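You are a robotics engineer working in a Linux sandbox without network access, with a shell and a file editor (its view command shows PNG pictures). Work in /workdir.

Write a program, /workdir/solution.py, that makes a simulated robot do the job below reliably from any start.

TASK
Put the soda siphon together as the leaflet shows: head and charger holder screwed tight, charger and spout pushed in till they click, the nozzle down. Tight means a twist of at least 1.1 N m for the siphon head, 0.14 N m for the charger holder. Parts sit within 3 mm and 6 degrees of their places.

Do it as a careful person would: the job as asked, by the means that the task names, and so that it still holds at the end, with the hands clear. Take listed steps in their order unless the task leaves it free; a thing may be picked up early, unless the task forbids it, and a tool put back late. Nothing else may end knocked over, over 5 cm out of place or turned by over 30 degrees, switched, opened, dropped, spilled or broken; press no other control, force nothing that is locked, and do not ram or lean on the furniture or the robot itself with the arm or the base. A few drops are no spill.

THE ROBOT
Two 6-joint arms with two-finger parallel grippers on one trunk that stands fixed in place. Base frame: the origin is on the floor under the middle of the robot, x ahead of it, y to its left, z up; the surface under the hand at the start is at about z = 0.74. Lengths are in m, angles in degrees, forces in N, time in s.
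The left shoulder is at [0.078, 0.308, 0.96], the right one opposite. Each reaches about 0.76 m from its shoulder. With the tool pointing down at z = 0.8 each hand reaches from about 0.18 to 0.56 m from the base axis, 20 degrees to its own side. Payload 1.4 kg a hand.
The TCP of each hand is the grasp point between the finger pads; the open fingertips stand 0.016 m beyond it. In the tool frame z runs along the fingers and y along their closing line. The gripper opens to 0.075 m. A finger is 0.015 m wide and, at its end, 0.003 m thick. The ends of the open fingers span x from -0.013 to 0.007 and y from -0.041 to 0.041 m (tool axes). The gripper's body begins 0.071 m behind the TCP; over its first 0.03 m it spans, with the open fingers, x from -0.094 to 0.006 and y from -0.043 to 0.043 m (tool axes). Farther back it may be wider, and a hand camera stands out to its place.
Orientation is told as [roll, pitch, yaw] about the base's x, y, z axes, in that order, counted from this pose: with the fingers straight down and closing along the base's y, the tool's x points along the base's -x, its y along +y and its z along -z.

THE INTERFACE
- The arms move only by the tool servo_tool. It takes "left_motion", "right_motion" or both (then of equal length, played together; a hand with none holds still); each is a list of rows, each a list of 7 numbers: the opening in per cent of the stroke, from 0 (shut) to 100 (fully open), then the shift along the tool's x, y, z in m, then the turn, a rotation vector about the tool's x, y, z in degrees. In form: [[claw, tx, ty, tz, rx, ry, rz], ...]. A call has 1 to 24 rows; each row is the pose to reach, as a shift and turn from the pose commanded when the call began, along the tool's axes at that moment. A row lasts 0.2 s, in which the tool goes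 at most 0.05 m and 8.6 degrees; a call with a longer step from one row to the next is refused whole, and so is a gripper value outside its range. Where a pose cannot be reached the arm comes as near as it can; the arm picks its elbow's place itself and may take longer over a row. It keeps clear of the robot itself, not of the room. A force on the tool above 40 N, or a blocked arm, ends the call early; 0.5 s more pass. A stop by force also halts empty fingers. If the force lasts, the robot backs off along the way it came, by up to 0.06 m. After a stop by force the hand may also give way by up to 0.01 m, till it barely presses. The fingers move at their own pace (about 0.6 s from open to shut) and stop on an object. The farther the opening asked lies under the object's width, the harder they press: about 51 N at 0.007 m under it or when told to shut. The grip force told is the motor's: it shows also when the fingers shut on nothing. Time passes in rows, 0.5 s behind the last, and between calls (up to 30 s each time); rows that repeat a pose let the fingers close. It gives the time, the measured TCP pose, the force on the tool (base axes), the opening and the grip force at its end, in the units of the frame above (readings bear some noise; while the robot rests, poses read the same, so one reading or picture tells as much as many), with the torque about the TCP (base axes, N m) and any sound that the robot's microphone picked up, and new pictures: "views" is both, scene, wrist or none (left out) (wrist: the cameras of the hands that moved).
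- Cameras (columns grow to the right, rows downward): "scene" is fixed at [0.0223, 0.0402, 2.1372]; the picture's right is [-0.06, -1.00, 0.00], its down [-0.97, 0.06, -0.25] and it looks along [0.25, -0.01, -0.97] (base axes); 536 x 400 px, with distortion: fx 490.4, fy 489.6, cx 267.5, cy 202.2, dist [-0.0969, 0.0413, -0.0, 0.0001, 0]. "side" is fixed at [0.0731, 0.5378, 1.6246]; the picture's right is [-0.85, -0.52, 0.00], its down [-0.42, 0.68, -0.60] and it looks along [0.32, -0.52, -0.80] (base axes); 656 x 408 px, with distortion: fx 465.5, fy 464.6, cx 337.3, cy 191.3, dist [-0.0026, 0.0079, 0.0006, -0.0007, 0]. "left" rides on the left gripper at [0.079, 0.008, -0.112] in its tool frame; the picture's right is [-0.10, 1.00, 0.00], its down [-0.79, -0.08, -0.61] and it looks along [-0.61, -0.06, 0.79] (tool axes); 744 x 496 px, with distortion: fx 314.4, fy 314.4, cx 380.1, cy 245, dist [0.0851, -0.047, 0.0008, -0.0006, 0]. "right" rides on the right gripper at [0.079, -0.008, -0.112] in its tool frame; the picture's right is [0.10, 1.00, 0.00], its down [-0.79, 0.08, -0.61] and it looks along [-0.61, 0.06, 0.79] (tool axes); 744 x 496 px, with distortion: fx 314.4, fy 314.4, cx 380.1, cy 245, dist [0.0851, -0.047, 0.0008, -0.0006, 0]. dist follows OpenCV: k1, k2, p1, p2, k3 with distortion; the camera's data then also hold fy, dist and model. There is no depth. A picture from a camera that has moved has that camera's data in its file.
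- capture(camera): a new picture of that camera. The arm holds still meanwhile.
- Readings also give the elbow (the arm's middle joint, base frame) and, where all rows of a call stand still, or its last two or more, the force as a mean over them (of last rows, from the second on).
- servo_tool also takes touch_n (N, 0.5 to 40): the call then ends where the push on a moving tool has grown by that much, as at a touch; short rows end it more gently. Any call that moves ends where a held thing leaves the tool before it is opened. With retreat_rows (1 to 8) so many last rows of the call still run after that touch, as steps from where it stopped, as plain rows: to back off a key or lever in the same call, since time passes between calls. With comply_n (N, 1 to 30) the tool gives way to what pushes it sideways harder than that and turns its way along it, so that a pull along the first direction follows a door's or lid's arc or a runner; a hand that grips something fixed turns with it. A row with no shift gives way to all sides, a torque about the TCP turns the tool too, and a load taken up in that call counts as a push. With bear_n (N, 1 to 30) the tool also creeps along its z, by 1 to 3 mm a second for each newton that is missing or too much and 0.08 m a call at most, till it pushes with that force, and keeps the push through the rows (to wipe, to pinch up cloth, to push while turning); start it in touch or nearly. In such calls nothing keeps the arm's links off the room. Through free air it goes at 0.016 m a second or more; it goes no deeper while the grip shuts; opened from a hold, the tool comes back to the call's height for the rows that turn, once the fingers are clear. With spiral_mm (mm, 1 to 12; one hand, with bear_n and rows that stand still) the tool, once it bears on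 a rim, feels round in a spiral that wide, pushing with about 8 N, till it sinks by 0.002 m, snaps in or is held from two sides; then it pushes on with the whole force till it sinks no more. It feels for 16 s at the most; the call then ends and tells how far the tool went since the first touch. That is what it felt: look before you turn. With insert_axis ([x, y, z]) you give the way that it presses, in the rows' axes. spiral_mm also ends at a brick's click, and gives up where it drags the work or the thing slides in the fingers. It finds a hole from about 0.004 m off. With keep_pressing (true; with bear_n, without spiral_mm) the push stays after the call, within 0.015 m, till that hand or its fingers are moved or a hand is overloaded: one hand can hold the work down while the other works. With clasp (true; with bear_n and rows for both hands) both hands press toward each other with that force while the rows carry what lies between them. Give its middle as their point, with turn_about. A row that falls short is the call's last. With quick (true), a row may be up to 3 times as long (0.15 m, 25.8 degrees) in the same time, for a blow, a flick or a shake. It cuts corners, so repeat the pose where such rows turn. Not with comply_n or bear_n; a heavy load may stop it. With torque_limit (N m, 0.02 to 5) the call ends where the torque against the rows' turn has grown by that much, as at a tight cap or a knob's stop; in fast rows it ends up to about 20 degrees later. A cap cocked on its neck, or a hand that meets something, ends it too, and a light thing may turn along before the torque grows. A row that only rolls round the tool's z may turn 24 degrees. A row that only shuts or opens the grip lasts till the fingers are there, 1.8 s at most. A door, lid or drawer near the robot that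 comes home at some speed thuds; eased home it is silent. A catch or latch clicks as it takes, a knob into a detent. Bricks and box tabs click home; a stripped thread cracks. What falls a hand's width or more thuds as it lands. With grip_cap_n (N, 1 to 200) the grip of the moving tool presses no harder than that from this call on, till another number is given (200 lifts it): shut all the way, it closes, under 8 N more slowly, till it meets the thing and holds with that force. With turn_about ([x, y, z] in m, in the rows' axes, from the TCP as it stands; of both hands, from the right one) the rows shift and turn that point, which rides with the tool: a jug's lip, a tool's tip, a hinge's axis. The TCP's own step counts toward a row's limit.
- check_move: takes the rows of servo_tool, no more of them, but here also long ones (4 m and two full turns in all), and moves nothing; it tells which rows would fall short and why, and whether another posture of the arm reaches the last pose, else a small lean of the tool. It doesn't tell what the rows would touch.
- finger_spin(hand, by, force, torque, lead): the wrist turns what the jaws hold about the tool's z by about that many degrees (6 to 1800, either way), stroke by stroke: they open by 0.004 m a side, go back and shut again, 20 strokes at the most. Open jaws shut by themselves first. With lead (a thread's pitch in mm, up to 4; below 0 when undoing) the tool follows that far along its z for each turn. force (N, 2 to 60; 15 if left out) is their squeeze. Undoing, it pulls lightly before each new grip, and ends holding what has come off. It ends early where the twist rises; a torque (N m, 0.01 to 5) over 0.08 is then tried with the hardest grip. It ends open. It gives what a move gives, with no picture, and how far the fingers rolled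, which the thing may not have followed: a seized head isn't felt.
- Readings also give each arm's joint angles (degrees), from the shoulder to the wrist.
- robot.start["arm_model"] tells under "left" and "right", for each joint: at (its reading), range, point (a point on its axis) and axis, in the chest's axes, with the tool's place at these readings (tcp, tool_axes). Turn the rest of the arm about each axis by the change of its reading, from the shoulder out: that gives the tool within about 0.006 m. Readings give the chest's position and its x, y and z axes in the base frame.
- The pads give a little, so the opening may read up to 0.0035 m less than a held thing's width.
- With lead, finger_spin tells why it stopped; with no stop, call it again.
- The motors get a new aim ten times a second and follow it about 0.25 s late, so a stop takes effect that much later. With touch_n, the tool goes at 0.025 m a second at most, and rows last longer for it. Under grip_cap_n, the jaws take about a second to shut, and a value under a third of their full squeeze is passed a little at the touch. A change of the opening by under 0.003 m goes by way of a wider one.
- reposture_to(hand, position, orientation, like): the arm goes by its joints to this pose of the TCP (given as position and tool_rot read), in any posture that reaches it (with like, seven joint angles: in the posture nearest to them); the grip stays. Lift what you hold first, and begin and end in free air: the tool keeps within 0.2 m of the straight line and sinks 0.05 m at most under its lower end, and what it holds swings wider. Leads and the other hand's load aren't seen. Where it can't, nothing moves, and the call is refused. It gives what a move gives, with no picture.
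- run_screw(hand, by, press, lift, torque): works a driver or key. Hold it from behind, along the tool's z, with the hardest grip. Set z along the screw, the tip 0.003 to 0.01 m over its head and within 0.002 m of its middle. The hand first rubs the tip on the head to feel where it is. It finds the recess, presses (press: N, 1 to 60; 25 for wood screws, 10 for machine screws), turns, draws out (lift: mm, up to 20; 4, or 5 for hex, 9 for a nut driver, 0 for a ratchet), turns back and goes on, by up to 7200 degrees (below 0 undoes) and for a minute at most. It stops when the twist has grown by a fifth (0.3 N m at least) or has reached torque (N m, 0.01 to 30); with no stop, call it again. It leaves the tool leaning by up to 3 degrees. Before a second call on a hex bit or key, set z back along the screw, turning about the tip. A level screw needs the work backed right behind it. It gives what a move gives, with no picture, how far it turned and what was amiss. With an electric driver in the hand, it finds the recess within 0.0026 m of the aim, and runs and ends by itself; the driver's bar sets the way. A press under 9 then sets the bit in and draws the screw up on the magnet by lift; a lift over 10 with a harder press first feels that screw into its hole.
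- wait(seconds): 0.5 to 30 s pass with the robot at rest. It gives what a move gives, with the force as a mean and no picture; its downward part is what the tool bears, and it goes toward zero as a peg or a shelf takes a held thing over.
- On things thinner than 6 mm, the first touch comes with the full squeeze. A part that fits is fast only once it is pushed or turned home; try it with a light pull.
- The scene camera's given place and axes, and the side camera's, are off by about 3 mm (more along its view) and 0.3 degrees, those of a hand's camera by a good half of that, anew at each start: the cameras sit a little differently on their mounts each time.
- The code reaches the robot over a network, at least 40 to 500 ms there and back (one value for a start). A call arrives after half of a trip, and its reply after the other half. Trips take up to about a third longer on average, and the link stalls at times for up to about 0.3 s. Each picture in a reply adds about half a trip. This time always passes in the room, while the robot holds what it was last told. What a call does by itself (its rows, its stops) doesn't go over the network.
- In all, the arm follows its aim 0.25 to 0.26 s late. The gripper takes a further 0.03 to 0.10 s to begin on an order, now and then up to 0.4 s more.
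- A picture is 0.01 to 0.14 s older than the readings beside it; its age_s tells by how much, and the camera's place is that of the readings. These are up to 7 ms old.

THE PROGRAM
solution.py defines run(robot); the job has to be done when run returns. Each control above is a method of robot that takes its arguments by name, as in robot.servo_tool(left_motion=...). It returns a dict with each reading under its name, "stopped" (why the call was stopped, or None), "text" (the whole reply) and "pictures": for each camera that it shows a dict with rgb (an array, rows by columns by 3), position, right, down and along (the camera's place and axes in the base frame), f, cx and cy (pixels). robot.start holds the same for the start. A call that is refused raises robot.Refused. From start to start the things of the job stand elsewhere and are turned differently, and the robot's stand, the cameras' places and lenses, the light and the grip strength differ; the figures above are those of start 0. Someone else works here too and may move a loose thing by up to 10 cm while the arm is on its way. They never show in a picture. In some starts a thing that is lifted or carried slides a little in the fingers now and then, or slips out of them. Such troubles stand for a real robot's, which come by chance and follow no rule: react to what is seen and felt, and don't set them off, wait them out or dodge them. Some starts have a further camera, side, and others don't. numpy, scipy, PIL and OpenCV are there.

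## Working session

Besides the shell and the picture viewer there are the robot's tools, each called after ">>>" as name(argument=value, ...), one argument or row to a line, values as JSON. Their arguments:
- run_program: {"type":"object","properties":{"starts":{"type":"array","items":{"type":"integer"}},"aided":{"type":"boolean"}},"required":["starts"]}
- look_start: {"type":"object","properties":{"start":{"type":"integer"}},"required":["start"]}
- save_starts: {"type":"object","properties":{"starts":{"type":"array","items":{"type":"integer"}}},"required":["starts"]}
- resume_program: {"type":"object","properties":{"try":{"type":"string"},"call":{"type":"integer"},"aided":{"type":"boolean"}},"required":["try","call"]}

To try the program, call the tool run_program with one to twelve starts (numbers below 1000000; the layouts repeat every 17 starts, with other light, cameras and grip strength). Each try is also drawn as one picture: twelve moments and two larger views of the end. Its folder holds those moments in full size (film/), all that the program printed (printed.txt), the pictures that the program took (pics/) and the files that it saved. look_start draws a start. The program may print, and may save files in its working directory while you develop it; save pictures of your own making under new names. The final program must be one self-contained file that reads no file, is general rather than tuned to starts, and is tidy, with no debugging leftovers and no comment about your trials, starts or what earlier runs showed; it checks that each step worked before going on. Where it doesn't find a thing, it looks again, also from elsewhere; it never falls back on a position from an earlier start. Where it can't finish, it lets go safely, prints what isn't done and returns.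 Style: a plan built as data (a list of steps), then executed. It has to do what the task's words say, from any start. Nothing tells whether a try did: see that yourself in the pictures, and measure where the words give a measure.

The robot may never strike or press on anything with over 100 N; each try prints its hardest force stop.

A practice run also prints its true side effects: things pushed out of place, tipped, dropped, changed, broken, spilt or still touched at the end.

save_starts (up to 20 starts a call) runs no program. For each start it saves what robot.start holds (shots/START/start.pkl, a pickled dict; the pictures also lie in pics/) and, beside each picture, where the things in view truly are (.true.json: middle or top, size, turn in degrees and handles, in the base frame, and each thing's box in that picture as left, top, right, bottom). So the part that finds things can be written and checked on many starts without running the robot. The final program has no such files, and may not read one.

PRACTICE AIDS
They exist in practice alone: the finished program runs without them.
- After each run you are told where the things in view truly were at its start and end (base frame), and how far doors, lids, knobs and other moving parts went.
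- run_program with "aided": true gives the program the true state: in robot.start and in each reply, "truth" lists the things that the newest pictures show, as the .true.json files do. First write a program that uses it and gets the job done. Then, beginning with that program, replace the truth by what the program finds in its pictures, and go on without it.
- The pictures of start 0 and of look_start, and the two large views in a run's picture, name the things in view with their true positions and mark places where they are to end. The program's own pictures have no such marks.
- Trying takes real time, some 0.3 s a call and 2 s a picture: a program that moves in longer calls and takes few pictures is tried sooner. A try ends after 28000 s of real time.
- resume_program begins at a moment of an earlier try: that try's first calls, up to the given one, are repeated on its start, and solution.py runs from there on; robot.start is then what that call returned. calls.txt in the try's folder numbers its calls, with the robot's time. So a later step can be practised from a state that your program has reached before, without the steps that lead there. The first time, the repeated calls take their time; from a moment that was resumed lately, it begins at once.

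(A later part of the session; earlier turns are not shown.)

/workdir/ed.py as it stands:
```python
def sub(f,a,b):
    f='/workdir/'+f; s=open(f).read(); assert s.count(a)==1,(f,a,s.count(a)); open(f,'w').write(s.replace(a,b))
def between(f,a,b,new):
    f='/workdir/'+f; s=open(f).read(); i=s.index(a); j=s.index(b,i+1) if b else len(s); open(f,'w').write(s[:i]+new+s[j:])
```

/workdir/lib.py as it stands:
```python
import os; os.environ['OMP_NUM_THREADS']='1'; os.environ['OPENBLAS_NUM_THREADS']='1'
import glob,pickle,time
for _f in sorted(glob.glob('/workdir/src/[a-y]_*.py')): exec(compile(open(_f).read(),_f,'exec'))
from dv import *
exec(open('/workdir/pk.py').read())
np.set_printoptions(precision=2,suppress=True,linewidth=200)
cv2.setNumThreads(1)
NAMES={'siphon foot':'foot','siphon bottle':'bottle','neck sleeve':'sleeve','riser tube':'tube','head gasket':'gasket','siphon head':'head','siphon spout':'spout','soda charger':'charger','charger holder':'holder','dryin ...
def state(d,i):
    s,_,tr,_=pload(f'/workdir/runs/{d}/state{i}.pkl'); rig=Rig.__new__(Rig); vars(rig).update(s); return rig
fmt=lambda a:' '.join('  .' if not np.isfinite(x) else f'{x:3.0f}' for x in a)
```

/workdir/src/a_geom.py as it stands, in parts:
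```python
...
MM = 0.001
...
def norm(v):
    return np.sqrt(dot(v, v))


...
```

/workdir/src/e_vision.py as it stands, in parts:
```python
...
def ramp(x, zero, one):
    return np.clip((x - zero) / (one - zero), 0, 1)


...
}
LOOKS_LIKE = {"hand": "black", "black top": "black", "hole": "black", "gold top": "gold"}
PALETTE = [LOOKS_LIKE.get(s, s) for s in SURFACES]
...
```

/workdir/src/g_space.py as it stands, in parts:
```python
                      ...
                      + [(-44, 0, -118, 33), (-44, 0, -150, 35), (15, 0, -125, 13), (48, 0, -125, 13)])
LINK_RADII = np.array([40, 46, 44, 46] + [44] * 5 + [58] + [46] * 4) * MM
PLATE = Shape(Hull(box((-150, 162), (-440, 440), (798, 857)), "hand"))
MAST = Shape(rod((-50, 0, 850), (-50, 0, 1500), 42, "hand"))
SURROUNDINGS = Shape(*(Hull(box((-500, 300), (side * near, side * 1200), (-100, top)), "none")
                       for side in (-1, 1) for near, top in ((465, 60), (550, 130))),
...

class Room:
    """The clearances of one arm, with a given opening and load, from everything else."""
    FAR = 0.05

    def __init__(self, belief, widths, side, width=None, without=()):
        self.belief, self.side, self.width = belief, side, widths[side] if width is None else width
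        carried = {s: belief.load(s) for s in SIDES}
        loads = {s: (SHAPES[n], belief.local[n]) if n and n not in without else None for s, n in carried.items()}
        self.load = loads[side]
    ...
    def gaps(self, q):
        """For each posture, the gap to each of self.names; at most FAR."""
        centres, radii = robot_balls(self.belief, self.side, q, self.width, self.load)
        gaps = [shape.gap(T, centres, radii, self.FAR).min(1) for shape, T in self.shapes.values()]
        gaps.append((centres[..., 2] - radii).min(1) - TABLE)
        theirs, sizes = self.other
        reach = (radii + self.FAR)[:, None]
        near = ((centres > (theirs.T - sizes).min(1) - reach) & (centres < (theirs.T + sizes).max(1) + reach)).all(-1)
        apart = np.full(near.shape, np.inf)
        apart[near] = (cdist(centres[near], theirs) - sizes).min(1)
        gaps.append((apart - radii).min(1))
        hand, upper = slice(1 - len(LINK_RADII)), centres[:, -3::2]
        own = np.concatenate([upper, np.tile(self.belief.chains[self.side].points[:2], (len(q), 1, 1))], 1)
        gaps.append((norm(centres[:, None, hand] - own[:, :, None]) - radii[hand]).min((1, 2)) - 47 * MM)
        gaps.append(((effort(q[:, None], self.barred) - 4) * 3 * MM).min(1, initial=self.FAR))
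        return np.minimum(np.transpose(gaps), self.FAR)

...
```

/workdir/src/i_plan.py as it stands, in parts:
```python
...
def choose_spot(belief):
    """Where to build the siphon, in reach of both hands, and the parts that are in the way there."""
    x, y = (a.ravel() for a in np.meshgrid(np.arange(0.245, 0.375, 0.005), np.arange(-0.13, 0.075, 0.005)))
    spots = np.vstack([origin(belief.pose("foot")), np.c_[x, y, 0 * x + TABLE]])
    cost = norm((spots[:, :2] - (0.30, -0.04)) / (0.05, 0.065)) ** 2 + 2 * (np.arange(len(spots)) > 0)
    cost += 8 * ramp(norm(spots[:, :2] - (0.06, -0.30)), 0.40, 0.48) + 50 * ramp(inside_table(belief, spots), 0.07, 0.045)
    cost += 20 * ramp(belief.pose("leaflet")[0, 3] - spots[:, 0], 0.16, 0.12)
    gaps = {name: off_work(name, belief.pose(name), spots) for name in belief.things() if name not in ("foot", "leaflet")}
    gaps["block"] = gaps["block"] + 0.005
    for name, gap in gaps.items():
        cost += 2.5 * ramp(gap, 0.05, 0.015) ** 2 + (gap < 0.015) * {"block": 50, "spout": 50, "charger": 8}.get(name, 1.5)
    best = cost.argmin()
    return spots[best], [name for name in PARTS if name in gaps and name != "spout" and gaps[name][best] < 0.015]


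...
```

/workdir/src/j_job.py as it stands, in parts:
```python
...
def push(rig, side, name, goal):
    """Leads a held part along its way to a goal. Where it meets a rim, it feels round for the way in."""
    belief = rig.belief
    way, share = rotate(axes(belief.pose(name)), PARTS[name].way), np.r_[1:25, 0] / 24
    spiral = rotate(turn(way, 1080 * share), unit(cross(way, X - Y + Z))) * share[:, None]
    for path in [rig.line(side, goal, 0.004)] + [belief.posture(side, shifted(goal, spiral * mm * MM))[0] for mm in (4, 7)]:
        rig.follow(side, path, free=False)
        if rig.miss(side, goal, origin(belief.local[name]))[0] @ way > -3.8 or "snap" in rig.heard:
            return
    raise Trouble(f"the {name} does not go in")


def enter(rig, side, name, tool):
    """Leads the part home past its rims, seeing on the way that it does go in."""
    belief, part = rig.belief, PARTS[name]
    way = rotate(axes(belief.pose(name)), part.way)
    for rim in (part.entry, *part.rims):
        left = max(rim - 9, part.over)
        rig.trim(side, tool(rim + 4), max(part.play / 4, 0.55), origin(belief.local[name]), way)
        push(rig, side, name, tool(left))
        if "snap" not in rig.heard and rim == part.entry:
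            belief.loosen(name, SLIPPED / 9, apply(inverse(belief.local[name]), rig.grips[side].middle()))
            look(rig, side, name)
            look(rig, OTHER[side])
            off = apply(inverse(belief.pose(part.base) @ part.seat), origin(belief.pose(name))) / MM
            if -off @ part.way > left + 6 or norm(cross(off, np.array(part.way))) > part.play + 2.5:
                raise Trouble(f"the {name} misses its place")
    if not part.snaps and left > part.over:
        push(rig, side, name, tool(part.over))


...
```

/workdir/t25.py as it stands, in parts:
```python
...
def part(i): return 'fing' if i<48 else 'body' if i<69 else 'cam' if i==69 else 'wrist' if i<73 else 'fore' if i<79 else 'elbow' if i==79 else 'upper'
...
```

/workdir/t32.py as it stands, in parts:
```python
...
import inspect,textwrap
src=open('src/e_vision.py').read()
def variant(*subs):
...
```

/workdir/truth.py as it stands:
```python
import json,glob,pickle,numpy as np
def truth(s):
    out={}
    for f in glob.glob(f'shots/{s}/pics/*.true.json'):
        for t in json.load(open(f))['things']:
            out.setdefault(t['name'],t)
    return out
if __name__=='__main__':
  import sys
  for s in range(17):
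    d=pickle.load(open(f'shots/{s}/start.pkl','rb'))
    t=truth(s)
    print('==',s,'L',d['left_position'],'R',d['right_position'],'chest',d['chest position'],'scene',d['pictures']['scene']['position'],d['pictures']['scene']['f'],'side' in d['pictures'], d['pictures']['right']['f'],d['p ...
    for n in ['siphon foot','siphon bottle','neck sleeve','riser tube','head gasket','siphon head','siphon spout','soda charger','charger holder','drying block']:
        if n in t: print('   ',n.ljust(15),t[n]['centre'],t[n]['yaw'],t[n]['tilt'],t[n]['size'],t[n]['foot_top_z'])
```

```bash
cd /workdir; cat src/b_shapes.py src/c_arm.py; cat dev.py; cat t37.py; ls runs
```

```text
SURFACES = ("none", "hand", "black", "black top", "red", "chrome", "white", "white top", "blue",
            "orange", "gold", "gold top", "wood", "hole", "paper")


def rod(a, b, radius, surface):
    length = norm(np.subtract(b, a))
    return Lathe([(0, 0, ""), (radius, 0, surface), (radius, length, surface), (0, length, surface)],
                 a, np.subtract(b, a))


SHAPES = {
    "foot": Shape(Lathe([(0, 0, ""), (44.9, 0, "black"), (44.9, 4.8, "black"), (35.5, 21.8, "black"),
                         (32.5, 21.8, "black top"), (32.5, 5, "black"), (0, 5, "black top")])),
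    "bottle": Shape(Lathe([(0, 0, ""), (26.5, 0, "red"), (29.8, 4, "red"), (29.8, 117, "red"), (28.4, 121.4, "red"),
                           (17.6, 142.7, "red"), (17.6, 165, "chrome"), (14.3, 165, "red"), (14.3, 140, "chrome"),
                           (0, 140, "chrome")])),
    "sleeve": Shape(Lathe([(9.2, 0, ""), (12, 0, "white"), (13.6, 4, "white"), (13.6, 50, "white"), (17.6, 50, "white"),
                           (17.6, 56, "white"), (10.7, 56, "white top"), (9.2, 54, "white top"), (9.2, 0, "white")])),
    "tube": Shape(Lathe([(0, 0, ""), (4, 0, "blue"), (4, 138.5, "blue"), (9, 144.3, "blue"), (9, 150, "blue"),
                         (14.8, 150, "blue"), (14.8, 155, "blue"), (5.3, 155, "blue"), (5.3, 169, "blue"),
                         (4, 171, "blue"), (2.8, 171, "blue"), (0, 171, "hole")])),
    "gasket": Shape(Lathe([(6.2, 0, ""), (16, 0, "orange"), (16, 6.5, "orange"), (6.2, 6.5, "orange"),
                           (6.2, 0, "orange")])),
    "head": Shape(Lathe([(0, 0, ""), (24, 0, "chrome"), (24, 3, "chrome"), (24.8, 3, "black"), (24.8, 19.8, "black"),
                         (24, 19.8, "black"), (24.5, 22.7, "chrome"), (18, 32, "chrome"),
                         (18, 51, "chrome"), (12, 57.2, "chrome"), (0, 57.2, "chrome")]),
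                  Lathe([(0, 10, ""), (9.3, 10, "chrome"), (9.3, 32.3, "chrome"), (5, 32.3, "chrome"), (5, 20, "hole"),
                         (0, 20, "hole")], (0, 0, 45), -Y),
                  Lathe([(0, 27, ""), (13.1, 27, "chrome"), (13.1, 42.2, "chrome"), (10.1, 42.2, "chrome"), (10.1, 53, "gold"),
                         (8.8, 54.4, "gold top"), (6, 54.4, "gold top"), (6, 44, "gold"), (0, 44, "gold")], (52, 0, 0)),
                  rod((0, 3, 58), (0, 23, 63.8), 4.1, "black"), rod((0, 23, 63.8), (0, 41, 49), 4.1, "black"),
                  rod((0, 40.4, 51), (0, 47, 21), 4.1, "black"),
                  blanks=[Hull(box((12, 40), (-5, 5), (31, 41)), "chrome")]),
    "spout": Shape(Lathe([(0, -28, ""), (8.1, -28, "black"), (8.1, 0, "black"), (4.6, 0, "black"), (4.6, 10.2, "black"),
                          (3.7, 12, "black"), (0, 12, "black")], axis=X),
                   Lathe([(0, -26.5, ""), (2.7, -25.5, "black"), (4, -5, "black"), (7.3, -5, "black"), (7.3, 5, "black"),
                          (5.1, 7, "black"), (0, 7, "black")], (-35.7, 0, 0))),
    "charger": Shape(Lathe([(0, 0, ""), (4, 0, "gold"), (4, 8.7, "gold"), (8.9, 21, "gold"), (8.9, 57, "gold"),
                            (6.9, 62.5, "gold"), (0, 65.5, "gold")])),
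    "holder": Shape(Lathe([(0, 0, ""), (14.2, 0, "black"), (14.2, 34.5, "black"), (15.1, 37, "black"),
                           (15.1, 61.5, "black"), (10.9, 72, "black"), (0, 73, "black")])),
    "block": Shape(Hull(box((-75, 75), (-35, 35), (0, 40)), "wood")),
    "leaflet": Shape(blanks=[Hull(box((0, 170), (-212, 212), (0,)) + box((165,), (-212, 212), (255,)), "paper")]),
}

FINGER = ([(5.5, 0, 16), (-6, 0, 16), (5.5, 2.3, 16), (-6, 2.3, 16), (-11, 0, 8), (5, 0, -8), (5, 8.3, -8),
           (-22, 0, -8), (-22, 4, -8)],
          [(5, 0, -8), (5, 8.3, -8), (-22, 0, -8), (-22, 4, -8), (5, 24.5, -50), (5, 3, -50), (-58, 0, -50),
           (-58, 10, -50)],
          box((5, -94), (2, 25.5), (-50, -68)))


def hand_shape(side, width):
    """The gripper in its tool frame at this opening."""
    half, flip = width / 2 / MM, 1 if side == "right" else -1
    fingers = [[Hull([(x, sign * (half + y), z) for x, y, z in corners], "hand") for corners in FINGER]
               for sign in (-1, 1)]
    slide = Hull(box((4, -40), (-flip * (half + 25), flip * (36 - half)), (-59, -70)), "hand")
    body = Hull(box((2, -94), (-45, 43), (-69, -101)), "hand")
    wrist = Lathe([(0, -170, ""), (31, -170, "hand"), (31, -90, "hand"), (0, -90, "hand")], (-44, 0, 0))
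    return Shape(*fingers[0][:2], *fingers[1][:2], blanks=(fingers[0][2], fingers[1][2], slide, body, wrist))



# ---------------------------------------------------------------- the arms' joints

SIDES = ("left", "right")
OTHER = {"left": "right", "right": "left"}
OUTWARD = {"left": 1, "right": -1}
JOINTS = [0, 1, 3, 4, 5, 6]
DOWN = np.diag([-1.0, 1.0, -1.0])
WRIST = np.array([-44, 0, -166]) * MM
HAND_WEIGHT_AT = np.array([-40, 0, -120]) * MM


def read_pose(reply, side):
    R = Rotation.from_euler("xyz", reply[side + "_tool_rot"], degrees=True).as_matrix()
    return pose(reply[side + "_position"], R @ DOWN)


class Chain:
    """An arm as its readings count it. All methods take one posture or many."""

    def __init__(self, start, side):
        model = start["arm_model"][side]
        chest = pose(start["chest position"], orthonormal(np.transpose(start["chest axes"])))
        self.side = side
        self.zero, self.limits = np.radians(model["at"])[JOINTS], np.radians(model["range"])[JOINTS]
        self.points = apply(chest, np.array(model["point"])[JOINTS])
        self.axes = unit(np.array(model["axis"])[JOINTS]) @ axes(chest).T
        self.tool = chest @ pose(model["tcp"], orthonormal(np.transpose(model["tool_axes"])))
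        self.spins = np.zeros((6, 4, 4))
        self.spins[:, :3, :3], self.spins[:, :3, 3] = skew(self.axes), cross(self.points, self.axes)

    def frames(self, q):
        """The tool's pose, and the joints' axes and points."""
        angle = (q - self.zero)[..., None, None]
        steps = np.eye(4) + np.sin(angle) * self.spins + (1 - np.cos(angle)) * (self.spins @ self.spins)
        for i in range(1, 6):
            steps[..., i, :, :] = steps[..., i - 1, :, :] @ steps[..., i, :, :]
        R = axes(steps)
        return steps[..., 5, :, :] @ self.tool, rotate(R, self.axes), rotate(R, self.points) + origin(steps)

    def jacobian(self, q):
        T, along, points = self.frames(q)
        return T, np.swapaxes(np.concatenate([cross(along, origin(T)[..., None, :] - points), along], -1), -1, -2)

    def levers(self, q):
        """The lever of the hand's weight about each joint."""
        T, along, points = self.frames(q)
        return dot(cross(apply(T, HAND_WEIGHT_AT)[..., None, :] - points, -Z), along)

    def refine(self, q, goal, rounds=2, damping=1e-3):
        weight = np.array([1, 1, 1, 0.15, 0.15, 0.15])
        for _ in range(rounds):
            T, J = self.jacobian(q)
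            Jt = np.swapaxes(J, -1, -2) * weight ** 2
            step = rotate(np.linalg.inv(Jt @ J + damping ** 2 * np.eye(6)) @ Jt, twist_to(T, goal))
            q = q + np.clip(step, -0.05, 0.05)
        return q

    def solve(self, goal):
        """The elbow-up posture for a pose of the tool, and by how many metres the arm could reach farther."""
        a, p = self.axes, self.points
        wrist0, wrist = apply(self.tool, WRIST), apply(goal, WRIST)
        swing = angle_about(a[0], wrist0 - p[0], wrist - p[0])
        back = rot_exp(-swing[..., None] * a[0])
        wrist, R = rotate(back, wrist - p[0]) + p[0], back @ axes(goal)
        pitch = angle_about(a[1], self.tool[:3, 2], R[..., 2])
        R = rot_exp(-pitch[..., None] * a[1]) @ R
        yaw = angle_about(a[4], self.tool[:3, 2], R[..., 2])
        roll = angle_about(a[5], self.tool[:3, 0], (rot_exp(-yaw[..., None] * a[4]) @ R)[..., 0])
        span = wrist - rotate(rot_exp(pitch[..., None] * a[1]), wrist0 - p[3]) - p[1]
        upper, fore = p[2] - p[1], p[3] - p[2]
        cos = (norm(span) ** 2 - upper @ upper - fore @ fore) / (2 * norm(upper) * norm(fore))
        elbow = np.arccos(np.clip(cos, -1, 1)) - angle_about(a[1], upper, fore)
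        lift = angle_about(a[1], upper + rotate(rot_exp(elbow[..., None] * a[1]), fore), span)
        q = self.zero + np.stack([swing, lift, elbow, pitch - lift - elbow, yaw, roll], -1)
        middle = self.limits.mean(1)
        q = (q - middle + np.pi) % (2 * np.pi) - np.pi + middle
        return self.refine(q, goal, 1, 0.01), norm(upper) + norm(fore) - norm(span)

    def read(self, reply):
        """The joint angles, sharpened by the finer reading of the tool's place."""
        q = np.radians(reply[self.side + "_joint angles"])[JOINTS]
        return self.refine(q, read_pose(reply, self.side), 1, 0.06)


# ================================================================ development wrapper
import os, pickle, time, traceback
np.set_printoptions(precision=1, suppress=True, linewidth=200)
cv2.setNumThreads(1)
TRUE = {'siphon foot': 'foot', 'siphon bottle': 'bottle', 'neck sleeve': 'sleeve', 'riser tube': 'tube', 'head gasket': 'gasket',
        'siphon head': 'head', 'siphon spout': 'spout', 'soda charger': 'charger', 'charger holder': 'holder', 'drying block': 'block'}
DEV = dict(calls=0, truth={}, notes=[], rig=None, log=None, keep=True)


def L(*a):
    if DEV['log'] is None: DEV['log'] = open('log.txt', 'a')
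    print(*a, file=DEV['log'], flush=True)


def _call(self, name, **kw):
    reply = _call0(self, name, **kw)
    DEV['calls'] += 1
    for t in reply.get('truth') or []:
        if t['name'] in TRUE: DEV['truth'][TRUE[t['name']]] = t
    if name != 'capture':
        with open('calls.pkl', 'ab') as f: pickle.dump((DEV['calls'], name, kw, {k: v for k, v in reply.items() if k != 'pictures'}, dict(self.belief.q)), f)
        sides = [s for s in SIDES if s + '_motion' in kw or kw.get('hand') == s] or SIDES
        opts = {k: v for k, v in kw.items() if not k.endswith('_motion')}
        extra = [l for l in reply['text'].split('\n') if not l.startswith(('clock', 'left_', 'right_', 'chest', 'left joints', 'right joints'))]
        L(f" #{DEV['calls']} {reply['clock']:.0f}s {name[:5]}", *[f"{s[0]} n{len(kw.get(s + '_motion', []))} p{origin(self.belief.pose(s)) * 1000} F{np.array(reply.get(s + '_mean force', reply[s + '_force']))} T{np.round(reply[s + '_ft_torque'], 2).tolist()} w{self.widths[s] * 1000:.1f}/{reply[s + '_grip_force']:.0f}" for s in sides],
          opts or '', reply['stopped'] or '', ' '.join(extra)[:400])
    return reply


_call0, Rig.call = Rig.call, _call


def _go(self, side, goal, *a, **kw):
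    reply = _go0(self, side, goal, *a, **kw)
    t = twist_to(goal, self.belief.pose(side))
    L(f"   go miss {t[:3] * 1000} {np.degrees(norm(t[3:])):.1f}deg")
    return reply


_go0, Rig.go = Rig.go, _go


def _trim(self, side, goal, mm, point=(0, 0, 0), *a, **kw):
    c = DEV['calls']
    r = _trim0(self, side, goal, mm, point, *a, **kw)
    off, angle = self.miss(side, goal, point)
    L(f"   trim {r} in {DEV['calls'] - c} miss {off} {angle:.1f}deg")
    return r


_trim0, Rig.trim = Rig.trim, _trim


def _note(self, view, m):
    DEV['notes'].append((m.name, m.support, norm(m.z), m.outline.uv.copy() if len(m.outline.points) else None))


Eyes.note = _note


def _look(rig, side, name=None):
    DEV['notes'].clear()
    pic0 = rig.picture
    keep = []
    rig.picture = lambda s: keep.append(pic0(s)) or keep[-1]
    before = rig.belief.copy()
    try: result = _look0(rig, side, name)
    finally: del rig.picture
    seen = DEV['seen']
    im = cv2.resize(keep[0]['rgb'][..., ::-1], None, fx=2, fy=2)
    for n, s, z, uv in DEV['notes']:
        if uv is not None:
            for u in uv: cv2.circle(im, tuple(np.round(2 * u + .5).astype(int).tolist()), 1, (0, 255, 0) if seen.get(n, True) else (0, 0, 255), -1)
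    cv2.imwrite(f"v{DEV['calls']:03d}.jpg", im, [cv2.IMWRITE_JPEG_QUALITY, 70])
    if DEV.get('keep'): pdump((before, dict(rig.widths), rig.eyes.grey, side, {k: v for k, v in keep[0].items() if k != 'rgb'}, cv2.imencode('.jpg', keep[0]['rgb'], [cv2.IMWRITE_JPEG_QUALITY, 97])[1]), f"v{DEV['calls']:03d}.pkl")
    L(f" #{DEV['calls']} LOOK {side[0]} {name or ''}={result}", ' '.join(f"{n[:4]}{'+' if seen.get(n, True) else '?' if seen[n] is None else '!'}{s:.2f}/{z:.0f}" for n, s, z, _ in DEV['notes']))
    b = rig.belief
    for n in b.things():
        if b.parent[n] in SIDES and PARTS.get(n):
            base = PARTS[n].base
            line = f"     {n} in hand {origin(b.local[n]) * 1000} ax {b.local[n][:3, 2] * 57.3}"
            if base in b.local:
                T = inverse(b.pose(base) @ PARTS[n].seat) @ b.pose(n)
                line += f" to seat {origin(T) * 1000} {degrees_between(T[:3, 2], Z):.1f}deg sd {np.sqrt(np.diag(b.doubt(n, base))) * 1000}"
                if n in DEV['truth'] and base in DEV['truth']:
                    e = (true_centre(b, n) - true_centre(b, base) - DEV['truth'][n]['centre'] + DEV['truth'][base]['centre']) * 1000
                    line += f" ERR {e} tilt {degrees_between(b.pose(n)[:3, 2], Z):.0f}/{DEV['truth'][n]['tilt']}"
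            L(line)
    return result


def _track_all(self, *a, **kw):
    DEV['seen'] = _track_all0(self, *a, **kw)
    return DEV['seen']


_track_all0, Eyes.track_all = Eyes.track_all, _track_all


def _wind(rig, name, thread, degrees):
    r = _wind0(rig, name, thread, degrees)
    t = DEV['truth'].get(name)
    L(f"   WIND {name} plan {degrees:.0f} went {r[0]:.0f} twist {r[1]:.2f} friction {rig.drives[WORKER].trail[5, 1] * 10:.2f} short {off_seat(rig.belief, name)[0]:.1f}", (t['yaw'], t['foot_top_z'][0], t['tilt']) if t else '')
    return r


_wind0, wind = wind, _wind


def _push(rig, side, name, goal):
    c = DEV['calls']
    try: return _push0(rig, side, name, goal)
    finally:
        b = rig.belief; T = inverse(b.pose(PARTS[name].base) @ PARTS[name].seat) @ b.pose(name)
        L(f"   PUSH {name} calls {DEV['calls'] - c} miss {rig.miss(side, goal, origin(b.local[name]))[0]} to seat {origin(T) * 1000}")


_push0, push = push, _push


def _take(rig, name, c):
    L(f"   TAKE {name} {c.side} cost {c.cost:.1f} grip {c.grip.at} tilt {degrees_between(c.grasp[:3, 2], -Z):.0f} up {c.grasp[2, 0]:.1f}")
    return _take0(rig, name, c)


_take0, take = take, _take
_look0, look = look, _look


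def true_centre(b, n):
    return apply(b.pose(n), np.array({'head': (19.5e-3, 12.8e-3, .034), 'spout': (-.0155, 0, -.0095)}.get(n, SHAPES[n].centre)))


def dump(rig):
    b = rig.belief
    for n in b.things():
        if n == 'leaflet': continue
        t = DEV['truth'].get(n)
        if b.parent[n] or n == 'foot':
            L(f"    {n} on {b.parent[n]} {origin(b.local[n]) * 1000} tilt {degrees_between(b.local[n][:3, 2], Z):.1f} yaw {np.degrees(np.arctan2(*b.pose(n)[1::-1, 0])):.0f}",
              f"true {t['centre']} z{t['foot_top_z']} tilt {t['tilt']} yaw {t['yaw']}" if t else '')


def save(rig, tag, i):
    state = {k: v for k, v in vars(rig).items() if k not in ('robot', 'reply')}
    pdump((state, DEV['calls'], DEV['truth'], i), f'state{tag}.pkl')


def restore(robot, path):
    state, DEV['calls'], DEV['truth'], i = pload(path)
    rig = Rig.__new__(Rig)
    vars(rig).update(state, robot=robot, reply=robot.start)
    known = [BODY, COLLAR] + [g for p in PARTS.values() for g in p.grips] + [t.grip for t in THREADS.values()]
    rig.grips = {s: min(known, key=lambda k: (k != g, k.at != g.at)) for s, g in rig.grips.items()}
    return rig, i


def attempt(rig, action, arguments):
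    for k in range(TRIES):
        try:
            tidy_up(rig, arguments)
            action(rig, *arguments)
            return True
        except Trouble as trouble:
            where = traceback.extract_tb(trouble.__traceback__)
            L(f"!! TROUBLE after call {DEV['calls']}: {trouble} <", ' '.join(f.name for f in where[1:] if f.name[0] != '_'))
            dump(rig)
            save(rig, f"{DEV['step']}_{DEV['calls']}", DEV['step'])
            print(f"#{DEV['calls']} {trouble}")
    return False


def run(robot):
    t0 = time.time()
    rig, first = restore(robot, RESUME) if RESUME else (Rig(robot), 0)
    for i, (_, action, *arguments) in list(enumerate(PLAN))[first:]:
        L(f"== step {i} {action.__name__} {arguments} after call {DEV['calls']} real {time.time() - t0:.0f}s cpu {time.process_time():.0f}")
        DEV['step'] = i
        save(rig, i, i)
        try: ok = attempt(rig, action, arguments)
        except Exception as e:
            L(traceback.format_exc()); print('CRASH', i, action.__name__, arguments, repr(e)); dump(rig); return
        dump(rig)
        if not ok:
            L('== FAILED'); print('FAILED', i, action.__name__, arguments); return
    L(f"== end after call {DEV['calls']} real {time.time() - t0:.0f}s"); save(rig, len(PLAN), len(PLAN))
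from t25 import *
def frame(b,q):
    T,along,P=b.chains['left'].frames(q); x=unit(P[3]-P[2]-(P[3]-P[2])@along[2]*along[2]); y=along[2]; return pose(P[2],np.c_[x,y,np.cross(x,y)]),P
def show(b,ql,qr,tag,lim=.022):
    cr,rr=robot_balls(b,'right',qr,.056 if tag[0]=='r' else .075); cl,rl=robot_balls(b,'left',ql,.075); G=cdist(cl,cr)-rl[:,None]-rr
    if G.min()<lim: return
    F,P=frame(b,ql); i,j=np.unravel_index(G[73:].argmin(),G[73:].shape); 
    print(tag,f'{G.min()*1000:.0f}',part(np.unravel_index(G.argmin(),G.shape)[0]),part(i+73),part(j),j,'ball',(apply(inverse(F),cr[j])*1000).round(),'wrist',(apply(inverse(F),cr[70])*1000).round(),'tcp',(apply(inverse(F),origin(b.arm_at('right',qr)[0]))*1000).round(),'sh',(apply(inverse(F),P[1])*1000).round())
for kind,why,ql,qr,T,d in D:
    if 'other arm' in why: show(raw,ql,qr,kind)
for run,ns in (('027_start2',(251,273,304,311)),('024_start10',(267,))):
    ch=state(run,1).chains; b=Belief(ch)
    for s in SIDES: b.local[s + ' base'] = pose(ch[s].points[0]); b.local[s + ' sag'] = np.zeros(6); b.local[s] = np.eye(4)
    for n,name,kw,o,_ in calls(run):
        if n in ns: show(b,ch['left'].read(o),ch['right'].read(o),f'r{n}')
print((chains['left'].points*1000).round(),chains['left'].axes.round(2),np.degrees(chains['left'].zero))
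002_start0
003_start0
004_start0
004_start15
005_start0
006_start1
006_start10
006_start11
006_start12
006_start2
006_start3
006_start4
006_start5
006_start6
006_start7
006_start8
006_start9
007_start9
008_start9
009_start4
009_start9
010_start9
011_start9
012_start9
013_start1
013_start4
013_start9
014_start10
014_start6
014_start9
015_start10
015_start9
016_start9
017_start9
018_start9
019_start9
020_start9
021_start9
022_start9
023_start9
024_start1
024_start10
024_start13
024_start9
025_start0
026_start10
026_start9
027_start0
027_start13
027_start2
027_start5
```

```bash
cd /workdir; cat t25.py; cat t17.py; python3 t37.py 2>&1 | tail -50
```

```text
from lib import *
import re,collections
chains,out=pload('runs/025_start0/probe.pkl')
raw=Belief(chains)
for s in SIDES:
    raw.local[s + ' base'] = pose(chains[s].points[0]); raw.local[s + ' sag'] = np.zeros(6); raw.local[s] = np.eye(4)
D=[]; FREE=[]; cnt=collections.Counter()
for kind,ql,S,G,t in out:
    m=re.search(r"short: row 9 \(row 9: (.*?); short by ([\d.]+) m and ([\d.]+) deg",t)
    d=unit(origin(S)-origin(G))
    if 'every row' in t: cnt[kind,'free']+=1; FREE.append((kind,ql,S,G,0.,d))
    elif m and float(m[3])<1:
        cnt[kind,m[1]]+=1; T=shifted(G,d*float(m[2])); D.append((kind,m[1],ql,raw.posture('right',T)[0],T,d)); FREE.append((kind,ql,S,G,float(m[2]),d))
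    else: cnt[kind,'other']+=1
def part(i): return 'fing' if i<48 else 'body' if i<69 else 'cam' if i==69 else 'wrist' if i<73 else 'fore' if i<79 else 'elbow' if i==79 else 'upper'
if __name__=='__main__':
  print(cnt)
  st=collections.defaultdict(list)
  for kind,why,ql,qr,T,d in D:
    cr,rr=robot_balls(raw,'right',qr,.075)
    if 'other arm' in why:
        cl,rl=robot_balls(raw,'left',ql,.075); G=cdist(cl,cr)-rl[:,None]-rr; i,j=np.unravel_index(G.argmin(),G.shape); st[part(i),part(j)].append(G.min()*1000)
    elif 'body' in why:
        g={'plate':PLATE.gap(np.eye(4),cr[:76],rr[:76],.3),'mast':norm(cr[:,:2]-(-.05,0))-.035-rr,'own':(cdist(cr[:73],raw.arm_at('right',qr)[1][0:2].tolist()+cr[80:].tolist())-rr[:73,None]-.04).min(1)}
        k=min(g,key=lambda k:g[k].min()); st[k,part(g[k].argmin())].append(g[k].min()*1000)
  for k,v in sorted(st.items()): print(k,len(v),np.percentile(v,[0,10,50,90,100]).round())
# offline dry run of the planner on true layouts
from t7 import *
LEAF={0:(.59,-.07),5:(.56,-.06),9:(.58,-.09)}
def fake(s):
    rig=true_belief(s); rig.grips={}; b=rig.belief
    if 'leaflet' not in b.local: b.put('leaflet',pose((*LEAF[s],TABLE)),spread(0,0))
    return rig
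def putat(b,n,T): b.put(n,T,spread(1,1))
def dohold(rig,grip):
    b=rig.belief; rig.grips.pop(HELPER,None); b.moved(HELPER,b.posture(HELPER,PARKED[HELPER])[0]); rig.widths[HELPER]=.075
    if grip is None: return ''
    c,g=choose_hold(rig,grip); T=b.pose('bottle')@g
    if np.isfinite(c): rig.grips[HELPER]=grip; b.moved(HELPER,b.posture(HELPER,T)[0]); rig.widths[HELPER]=grip.width*MM
    return f"H{c:.1f}@{np.degrees(np.arctan2(T[1,2],T[0,2])):.0f}/{degrees_between(T[:3,2],-Z):.0f} "
def strokes(rig,n):
    b=rig.belief; out=[]; L0=b.local[n]
    for y in range(0,180,30) if n=='head' else [0]:
        b.local[n]=L0@seat(0,0,-4,y)
        try: out.append(int(choose_stroke(rig,n,THREADS[n].grip,360)[1]))
        except Trouble: out.append(0)
    b.local[n]=L0@seat(0,0,-THREADS[n].travel); return f'S{out} '
def dry(s):
    rig=fake(s); b=rig.belief; t0=time.time()
    rig.spot,away=choose_spot(b); line=f'{s:2d} spot {rig.spot[0]*100:.0f},{rig.spot[1]*100:.0f} '
    def mv(n,goals):
        c=choose(rig,n,goals); putat(b,n,goals[0]); return f"mv {n[:4]} {c.side[0]}{c.cost:.1f}>{goals[0][0,3]*100:.0f},{goals[0][1,3]*100:.0f} "
    for n in away: line+=mv(n,free_place(rig,n))
    if norm(rig.spot-origin(b.pose('foot')))>.008: line+=mv('foot',pose(rig.spot)@SPINS)
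    line+='| '
    for n in list(PARTS)[1:]:
        p=PARTS[n]; sides=(WORKER,) if p.hold else SIDES
        if n not in b.local: line+=f'{n[:4]} ? '; b.put(n,p.seat,spread(1,1),p.base); continue
        if n=='spout':
            dohold(rig,None); al=(b.pose('bottle')@choose_hold(rig,COLLAR,without=['head'])[1])[:3,2]; y0=np.degrees(np.arctan2(al[0],-al[1])); y=np.clip(y0,-55,-25)
            b.local['head']=b.local['head']@seat(0,0,0,y-yaw_of(b.pose('head'))); line+=f'yaw {y0:.0f} '+dohold(rig,COLLAR)
        g=b.pose(p.base)@p.seats(); c=choose(rig,n,g,p.entry,sides)
        if c.cost>25:
            line+=f'({c.cost:.0f}) '
            try: dohold(rig,None); line+=mv(n,free_place(rig,n,sides)); dohold(rig,p.hold); c=choose(rig,n,g,p.entry,sides)
            except Trouble as e: line+='NOPLACE '
        line+=f'{n[:4]} {c.side[0]}{tilt(c):.0f}:{c.cost:.0f} '
        b.put(n,p.seat,spread(1,1),p.base)
        if n=='head': line+=dohold(rig,BODY)
        if n in THREADS: line+=strokes(rig,n)
    print(line,f'{time.time()-t0:.0f}s',flush=True)
if __name__=='__main__':
    for s in map(int,sys.argv[1:]): dry(s)
arm 23 elbow elbow fing 20 ball [ 11. -93.  20.] wrist [  15. -201.   72.] tcp [  70. -130.  -75.] sh [ -86.    0. -250.]
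arm 32 cam elbow fing 44 ball [  56. -104.   32.] wrist [  36. -222.   42.] tcp [ 122. -119.  -65.] sh [ -86.    0. -250.]
arm 54 elbow elbow fing 4 ball [   8. -115.   -3.] wrist [ 114. -193.  111.] tcp [  31. -138.  -29.] sh [ -86.    0. -250.]
arm 26 fore fore fing 12 ball [ 74. -73. -21.] wrist [ 106. -198.   71.] tcp [ 72. -96. -63.] sh [ -86.    0. -250.]
arm 44 elbow elbow fing 44 ball [ 22. -98.  57.] wrist [ -10. -211.   83.] tcp [  69. -130.  -46.] sh [ -86.    0. -250.]
arm 23 wrist fore fing 44 ball [364. -11.  14.] wrist [ 424. -113.   32.] tcp [421.  11. -87.] sh [-105.    0. -242.]
arm 48 elbow elbow fing 44 ball [  37. -107.   41.] wrist [  -2. -209.   90.] tcp [   3. -138.  -67.] sh [-127.    0. -231.]
arm 24 upper upper fing 0 ball [-37. -69. -36.] wrist [  50. -221.   35.] tcp [ -32. -103.  -59.] sh [-127.    0. -231.]
arm 23 fore fore fing 1 ball [ 80. -68.  -7.] wrist [  26. -225.   87.] tcp [  87. -107.  -21.] sh [-127.    0. -231.]
arm 32 fore fore fing 20 ball [ 55. -66. -60.] wrist [  47. -174.  -10.] tcp [ 111. -107. -154.] sh [-127.    0. -231.]
arm 45 elbow elbow fing 44 ball [  54. -101.   26.] wrist [  20. -213.   53.] tcp [  54. -122.  -89.] sh [-127.    0. -231.]
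arm 29 elbow elbow fing 44 ball [ 29. -96.  11.] wrist [ -26. -202.   11.] tcp [ 128. -141.  -32.] sh [-127.    0. -231.]
arm 26 elbow elbow fing 20 ball [ 26. -93.  12.] wrist [  16. -204.   58.] tcp [  94. -130.  -76.] sh [-127.    0. -231.]
arm 45 fore fore fing 44 ball [ 77. -92.  45.] wrist [  49. -207.   61.] tcp [ 186. -117.    9.] sh [-127.    0. -231.]
arm 22 upper upper fing 20 ball [ -3. -67. -97.] wrist [  56. -160.  -51.] tcp [ -41. -129. -190.] sh [-127.    0. -231.]
arm 36 elbow elbow fing 0 ball [ 50. -81.   4.] wrist [  23. -229.  119.] tcp [ 68. -82.  41.] sh [-127.    0. -231.]
arm 56 fore fore fing 24 ball [165. -90.  48.] wrist [  16. -195.   95.] tcp [ 152. -120.   22.] sh [-127.    0. -231.]
r251 30 cam elbow wrist 71 ball [ -14. -133.   60.] wrist [ -12. -182.   53.] tcp [ 144. -151.  -12.] sh [  43.    0. -260.]
r273 27 cam elbow wrist 71 ball [ -11. -130.   74.] wrist [  -8. -179.   64.] tcp [ 145. -150.   -8.] sh [  44.    0. -260.]
r304 48 elbow elbow fing 20 ball [  33. -109.   39.] wrist [ -42. -187.   80.] tcp [ 108. -183.   -5.] sh [  44.    0. -260.]
r311 33 cam elbow wrist 71 ball [ -20. -114.   82.] wrist [ -15. -163.   72.] tcp [ 131. -147.  -17.] sh [  45.    0. -260.]
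r267 58 elbow elbow fing 44 ball [ 47. -99.  70.] wrist [ -18. -179.  123.] tcp [ 131. -170.   39.] sh [  -4.    0. -264.]
[[  60.  300.  919.]
 [  78.  308.  960.]
 [ 108.  322. 1222.]
 [ 337.  424. 1194.]
 [ 372.  440. 1120.]
 [ 336.  424. 1085.]] [[ 0.    0.   -1.  ]
 [-0.41  0.91  0.  ]
 [-0.41  0.91  0.  ]
 [-0.41  0.91  0.  ]
 [ 0.91  0.41 -0.02]
 [ 0.02  0.    1.  ]] [-24.14   7.21 102.82  70.93  90.29 -23.61]
```

```bash
cd /workdir; cp -r src bak/src_c7; grep -h "^== " runs/027_start13/log.txt; for s in 0 2 5; do grep -h "^== " runs/027_start$s/log.txt | tail -2; done; ls -la --time-style=full-iso runs/027_start*/log.txt runs/027_start*/state0.pkl
cat > e1.py <<'EOF'
from ed import *
sub('src/j_job.py','@ way > -3.8 or','@ way > -5.2 or')
sub('src/j_job.py','left = max(rim - 9, part.over)','left = max(rim - 8, part.over)')
sub('src/e_vision.py','"hole": "black", "gold top": "gold"}','"hole": "black", "gold top": "gold", "white top": "white"}')
sub('src/g_space.py','''+ [58] + [46] * 4) * MM
''','''+ [58] + [46] * 4) * MM
# The robot keeps the other arm this much farther away from an elbow.
ELBOW_ROOM = np.array([0] * 5 + [15, 35, 40, 45, 45, 15, 0, 0, 0]) * MM
''')
sub('src/g_space.py','''        theirs, sizes = self.other
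        reach = (radii + self.FAR)[:, None]
''','''        theirs, sizes, wide = self.other[0], with_elbow_room(self.other[1]), with_elbow_room(radii)
        reach = (wide + self.FAR)[:, None]
''')
sub('src/g_space.py','gaps.append((apart - radii).min(1))','gaps.append((apart - wide).min(1))')
sub('src/g_space.py','''class Room:''','''def with_elbow_room(radii):
    return radii + np.pad(ELBOW_ROOM, (len(radii) - len(ELBOW_ROOM), 0))


class Room:''')
sub('src/i_plan.py','''(0.30, -0.04)) / (0.05, 0.065)) ** 2 + 2 * (np.arange(len(spots)) > 0)
''','''(0.305, -0.055)) / (0.05, 0.06)) ** 2 + 2 * (np.arange(len(spots)) > 0)
    cost += 10 * ramp(norm(spots[:, :2] - (0.06, 0.30)), 0.42, 0.38)
''')
EOF
PYTHONPATH=. python3 e1.py; (timeout 550 python3 t17.py 0 1 2 3 4 5 6 7 8 > o1.txt 2>&1 & timeout 550 python3 t17.py 9 10 11 12 13 14 15 16 > o2.txt 2>&1; wait); cat o1.txt o2.txt
```

```text
== step 0 survey [] after call 0 real 0s cpu 0
== step 1 place_foot [] after call 20 real 51s cpu 16
== step 2 fit ['bottle'] after call 20 real 51s cpu 16
== step 3 fit ['sleeve'] after call 51 real 110s cpu 24
== step 4 fit ['tube'] after call 85 real 178s cpu 30
== step 5 fit ['gasket'] after call 115 real 245s cpu 39
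== step 6 fit ['head'] after call 146 real 302s cpu 44
== step 7 screw ['head'] after call 176 real 365s cpu 53
== step 8 swivel [] after call 310 real 956s cpu 77
== step 9 fit ['spout'] after call 326 real 991s cpu 81
== step 10 fit ['charger'] after call 366 real 1087s cpu 87
== step 11 fit ['holder'] after call 413 real 1233s cpu 92
== step 12 screw ['holder'] after call 448 real 1337s cpu 96
== step 13 stand_clear [] after call 540 real 1747s cpu 105
== end after call 546 real 1755s
== step 10 fit ['charger'] after call 411 real 1192s cpu 95
== FAILED
== step 7 screw ['head'] after call 236 real 537s cpu 57
== FAILED
== step 3 fit ['sleeve'] after call 89 real 160s cpu 28
== FAILED
-rw-r--r-- 1 agent agent  78820 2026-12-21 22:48:36.513797532 +0000 runs/027_start0/log.txt
-rw-r--r-- 1 agent agent 315344 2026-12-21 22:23:46.482788049 +0000 runs/027_start0/state0.pkl
-rw-r--r-- 1 agent agent  80125 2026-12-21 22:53:01.369238534 +0000 runs/027_start13/log.txt
-rw-r--r-- 1 agent agent 315328 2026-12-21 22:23:46.548437062 +0000 runs/027_start13/state0.pkl
-rw-r--r-- 1 agent agent  52483 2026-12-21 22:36:21.369179091 +0000 runs/027_start2/log.txt
-rw-r--r-- 1 agent agent 315366 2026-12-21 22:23:47.321921668 +0000 runs/027_start2/state0.pkl
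-rw-r--r-- 1 agent agent  19144 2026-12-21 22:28:21.854864713 +0000 runs/027_start5/log.txt
-rw-r--r-- 1 agent agent 315295 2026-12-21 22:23:47.321921668 +0000 runs/027_start5/state0.pkl
 0 spot 31,-12 mv foot r0.9>31,-12 | bott l20:1 slee r20:1 tube l-60:3 gask l20:1 head r-10:2 H0.1@-135/76 S[165, 195, 225, 75, 105, 135] yaw -36 H0.5@-126/72 spou r10:1 char r10:1 hold r20:2 S[230]  4s
 1 spot 28,-6 mv slee r0.0>47,-3 mv foot l0.9>28,-6 | bott l-0:0 slee r-0:1 tube r30:1 gask l10:1 head r10:1 H5.2@-120/76 S[155, 185, 215, 225, 95, 125] yaw -36 H0.5@-126/72 spou r10:1 char r-45:10 hold r20:2 S[230]  7s
 2 spot 32,-4 mv bott r0.0>47,-36 mv foot l0.9>32,-4 | bott r-0:0 slee r10:1 tube r-80:7 gask l10:1 head r20:1 H0.2@-123/76 S[140, 170, 200, 55, 80, 110] yaw -30 H0.5@-120/72 spou r10:1 char r20:1 hold r30:2 S[185]  6s
 3 spot 34,-10 mv foot l0.9>34,-10 | bott r-0:0 slee r-10:1 (inf) mv tube r3.0>22,16 tube r-70:3 gask l20:1 head r10:1 H1.3@-120/76 S[170, 200, 230, 80, 110, 140] yaw -33 H0.5@-123/72 spou r-0:2 char r20:1 hold r-45:3 S[200]  9s
 4 spot 36,-2 | bott l10:1 slee l20:1 tube r-60:3 gask r10:1 head r20:1 H0.3@-113/76 S[160, 190, 215, 70, 100, 130] yaw -26 H0.5@-116/72 spou r10:1 char r45:7 hold r30:3 S[145]  3s
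 5 spot 32,-3 mv head l0.0>37,20 mv foot l0.9>32,-3 | bott l20:1 slee r10:1 tube l-70:10 gask r-0:1 head l20:1 H0.2@-123/76 S[140, 170, 200, 50, 80, 110] yaw -30 H0.5@-120/72 spou r10:1 char r-20:3 hold r30:2 S[175]  11s
 6 spot 34,-1 mv foot l0.9>34,-1 | bott l-0:0 slee r10:1 tube r80:4 gask l10:1 head r20:1 H0.2@-111/76 S[145, 175, 205, 215, 85, 115] yaw -27 H0.5@-117/72 spou r10:1 char r20:1 hold r30:2 S[150]  3s
 7 spot 28,-7 mv tube l0.1>32,12 mv foot l0.9>28,-7 | bott l-0:1 slee r-0:1 tube l80:3 gask r-10:1 head r-10:5 H0.2@-123/76 S[160, 190, 220, 230, 100, 130] yaw -36 H0.5@-126/72 spou r10:1 char r10:1 hold r30:3 S[225]  5s
 8 spot 32,-3 mv foot r0.9>32,-3 | bott l10:1 slee r10:1 tube r80:3 gask r10:1 head r10:1 H0.3@-120/76 S[145, 170, 205, 215, 85, 110] yaw -30 H0.5@-120/72 spou r10:1 char r20:1 hold r30:2 S[165]  3s
 9 spot 35,-9 | bott l20:1 slee r10:1 tube l95:25 gask r-0:0 head r10:1 H0.2@-127/76 S[170, 200, 225, 80, 110, 140] yaw -31 H0.5@-121/72 spou r10:1 char r20:1 hold r30:2 S[180]  4s
10 spot 35,-0 mv foot l0.9>35,-0 | bott l-10:1 slee l20:1 tube r-70:4 gask l10:1 head r20:1 H0.2@-117/76 S[135, 160, 190, 45, 75, 100] yaw -24 H0.5@-114/72 spou r10:1 char r20:1 hold r30:2 S[145]  3s
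11 spot 24,-9 mv foot l0.9>24,-9 | bott l-0:0 slee r-0:0 tube r-60:4 gask l-10:1 head r10:1 H0.3@-129/76 S[155, 185, 215, 225, 95, 125] yaw -42 H0.5@-132/72 (inf) NOPLACE spou r-0:inf char r10:1 hold r20:2 S[230]  8s
12 spot 35,-0 mv foot l0.9>35,-0 | bott l-0:0 slee l20:1 tube r-60:8 gask l-20:1 head r20:1 H0.3@-111/76 S[145, 170, 205, 215, 85, 115] yaw -24 H0.5@-114/72 spou r10:1 char r30:4 hold r30:2 S[145]  4s
13 spot 31,-5 mv foot l0.9>31,-5 | bott l-0:0 slee r10:1 tube r-60:3 gask r-0:0 head r10:1 H0.2@-126/76 S[145, 175, 205, 55, 85, 115] yaw -33 H0.5@-123/72 spou r10:1 char r-20:3 hold r-30:8 S[205]  4s
14 spot 33,-5 mv slee l0.0>34,15 mv foot l0.9>33,-5 | bott l10:1 slee l20:1 tube r-70:3 gask l20:1 head r10:1 H0.2@-117/76 S[155, 185, 215, 65, 95, 125] yaw -30 H0.5@-120/72 spou r10:1 char r20:1 hold r30:2 S[180]  6s
15 spot 34,-2 mv tube l1.4>30,17 mv foot l0.9>34,-2 | bott l-0:0 slee r10:1 tube l80:3 gask r-20:1 head r10:1 H0.2@-114/76 S[145, 175, 205, 215, 85, 115] yaw -27 H0.5@-117/72 spou r10:1 char r20:1 hold r30:5 S[160]  7s
16 spot 29,-5 mv gask r0.1>39,3 mv foot l0.9>29,-5 | bott r-0:0 slee r10:1 tube r-60:3 gask r-0:0 head r10:1 H0.3@-126/76 S[145, 175, 205, 60, 85, 115] yaw -36 H0.5@-126/72 spou r10:1 char r-20:1 hold r30:2 S[220]  6s
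```

```bash
cd /workdir; for s in 1 2 3 4 5 6 7 8 9 10 11 12; do ls -la --time-style=+%T runs/006_start$s | awk 'NR>3{print $6}' | sort | sed -n '1p;$p' | tr '\n' ' '; echo; done; cat t30.py; cat t35.py; cat t7.py
```

```text
00:00:00 17:53:52 
00:00:00 17:54:22 
00:00:00 17:53:53 
00:00:00 17:54:25 
00:00:00 17:54:22 
00:00:00 17:54:48 
00:00:00 17:54:48 
00:00:00 17:54:48 
00:00:00 17:53:51 
00:00:00 17:54:48 
00:00:00 17:54:25 
00:00:00 17:53:53 
from t17 import *
rig=fake(int(sys.argv[1])); b=rig.belief; n=sys.argv[2]
print({k:(origin(b.pose(k))[:2]*100).round().tolist()+[round(float(yaw_of(b.pose(k))))] for k in b.things()})
for side in SIDES:
  for grip in PARTS[n].grips:
    T=b.pose(n); G=grip.grasps(); room=room_for(rig,side,width=grip.opening())
    for g,(t,f) in zip(G,itertools.product(grip.tilts,grip.flips)):
        tool=T@g; st=np.array([tool,b.eased(side,backed(tool,STAND_OFF)),shifted(tool,LIFT*Z)]); q,free=b.posture(side,st); gp=room.gaps(q).min(0)
        print(side[0],t,f,'free',free.round(),'q',np.degrees(q[0]).round(),{k:round(v*1000) for k,v in zip(room.names,gp) if v<0.02 and k not in(n,)} if free.min()>-10 else '')
print(np.degrees(b.chains['right'].limits).round())
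import t17
from t17 import *
def dbg(rig,name,goals,entry=0,sides=SIDES):
    if name==N and entry:
        b=rig.belief; part=PARTS[name]
        for grip in part.grips:
            pk=rate_picks(rig,'right',name,grip)[0]; pl=rate_placings(rig,'right',name,grip,grip.grasps(),goals,entry)
            room=room_for(rig,'right',width=(grip.width+12)*MM,without=[name])
            for g,a,c,(t,f) in zip(grip.grasps(),pk,pl,itertools.product(grip.tilts,grip.flips)):
                tool=goals[c.argmin()]@g; q,free=b.posture('right',np.array([tool,b.eased('right',backed(tool,.04))])); gp=room.gaps(q).min(0)
                if free.min()>-5: print(grip.at,t,f,f'pick {a:.1f} place {c.min():.1f}',free.round(),{k:round(v*1000) for k,v in zip(room.names,gp) if v<0.02})
    return ch0(rig,name,goals,entry,sides)
ch0=choose; t17.choose=dbg; N=sys.argv[2]; dry(int(sys.argv[1]))
from lib import *
from truth import truth
import sys,types
def true_belief(s):
    st=pickle.load(open(f'shots/{s}/start.pkl','rb')); ch={h:Chain(st,h) for h in SIDES}; b=Belief(ch)
    for h in SIDES: b.moved(h,b.posture(h,PARKED[h])[0])
    for n,t in truth(s).items():
        if n not in NAMES: continue
        n=NAMES[n]; c=np.array(t['centre']); R=turn(Z,t['yaw']+90*(n=='spout'))
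        if n=='leaflet': T=pose((c[0]-0.085,c[1],TABLE))
        elif n=='tube':
            R=R@turn(Z,-90)@turn(Y,t['tilt']); T=pose(c-R@np.array([0,0,.09]),R); T[2,3]=TABLE+(0.004 if t['tilt']>50 else 0.007)
        else:
            k={'head':(19.5e-3,12.8e-3,.034),'spout':(-.0155,0,-.0095)}.get(n,SHAPES[n].centre); T=pose(c-R@np.array(k),R)
            if n!='spout': T[2,3]=TABLE
            else: T[2,3]=TABLE+0.047
        b.put(n,T,spread(1,1))
    return types.SimpleNamespace(belief=b,widths={h:0.075 for h in SIDES})
def tilt(c): return degrees_between(c.grasp[:3,2],-Z)*(1 if c.grasp[2,0]<0 else -1)
if __name__=='__main__':
  for s in range(17):
    rig=true_belief(s); b=rig.belief; t0=time.time(); line=f'{s:2d} '
    b.put('foot',pose((float(sys.argv[1]),float(sys.argv[2]),TABLE)),spread(1,1))
    for n in list(PARTS)[1:]:
        if n not in b.local: line+=f'{n[:4]} ?    '; continue
        g=seats_of(b,n)
        if n=='spout': g=b.pose('head')@SPINS@PARTS[n].seat
        c=choose(rig,n,g,PARTS[n].entry); line+=f'{n[:4]} {c.side[0]}{tilt(c):4.0f} {c.cost:4.1f} | '
        b.put(n,inverse(b.pose(PARTS[n].base))@(b.pose(PARTS[n].base)@PARTS[n].seat),spread(1,1),PARTS[n].base)
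    print(line,f'{time.time()-t0:.0f}s')
```

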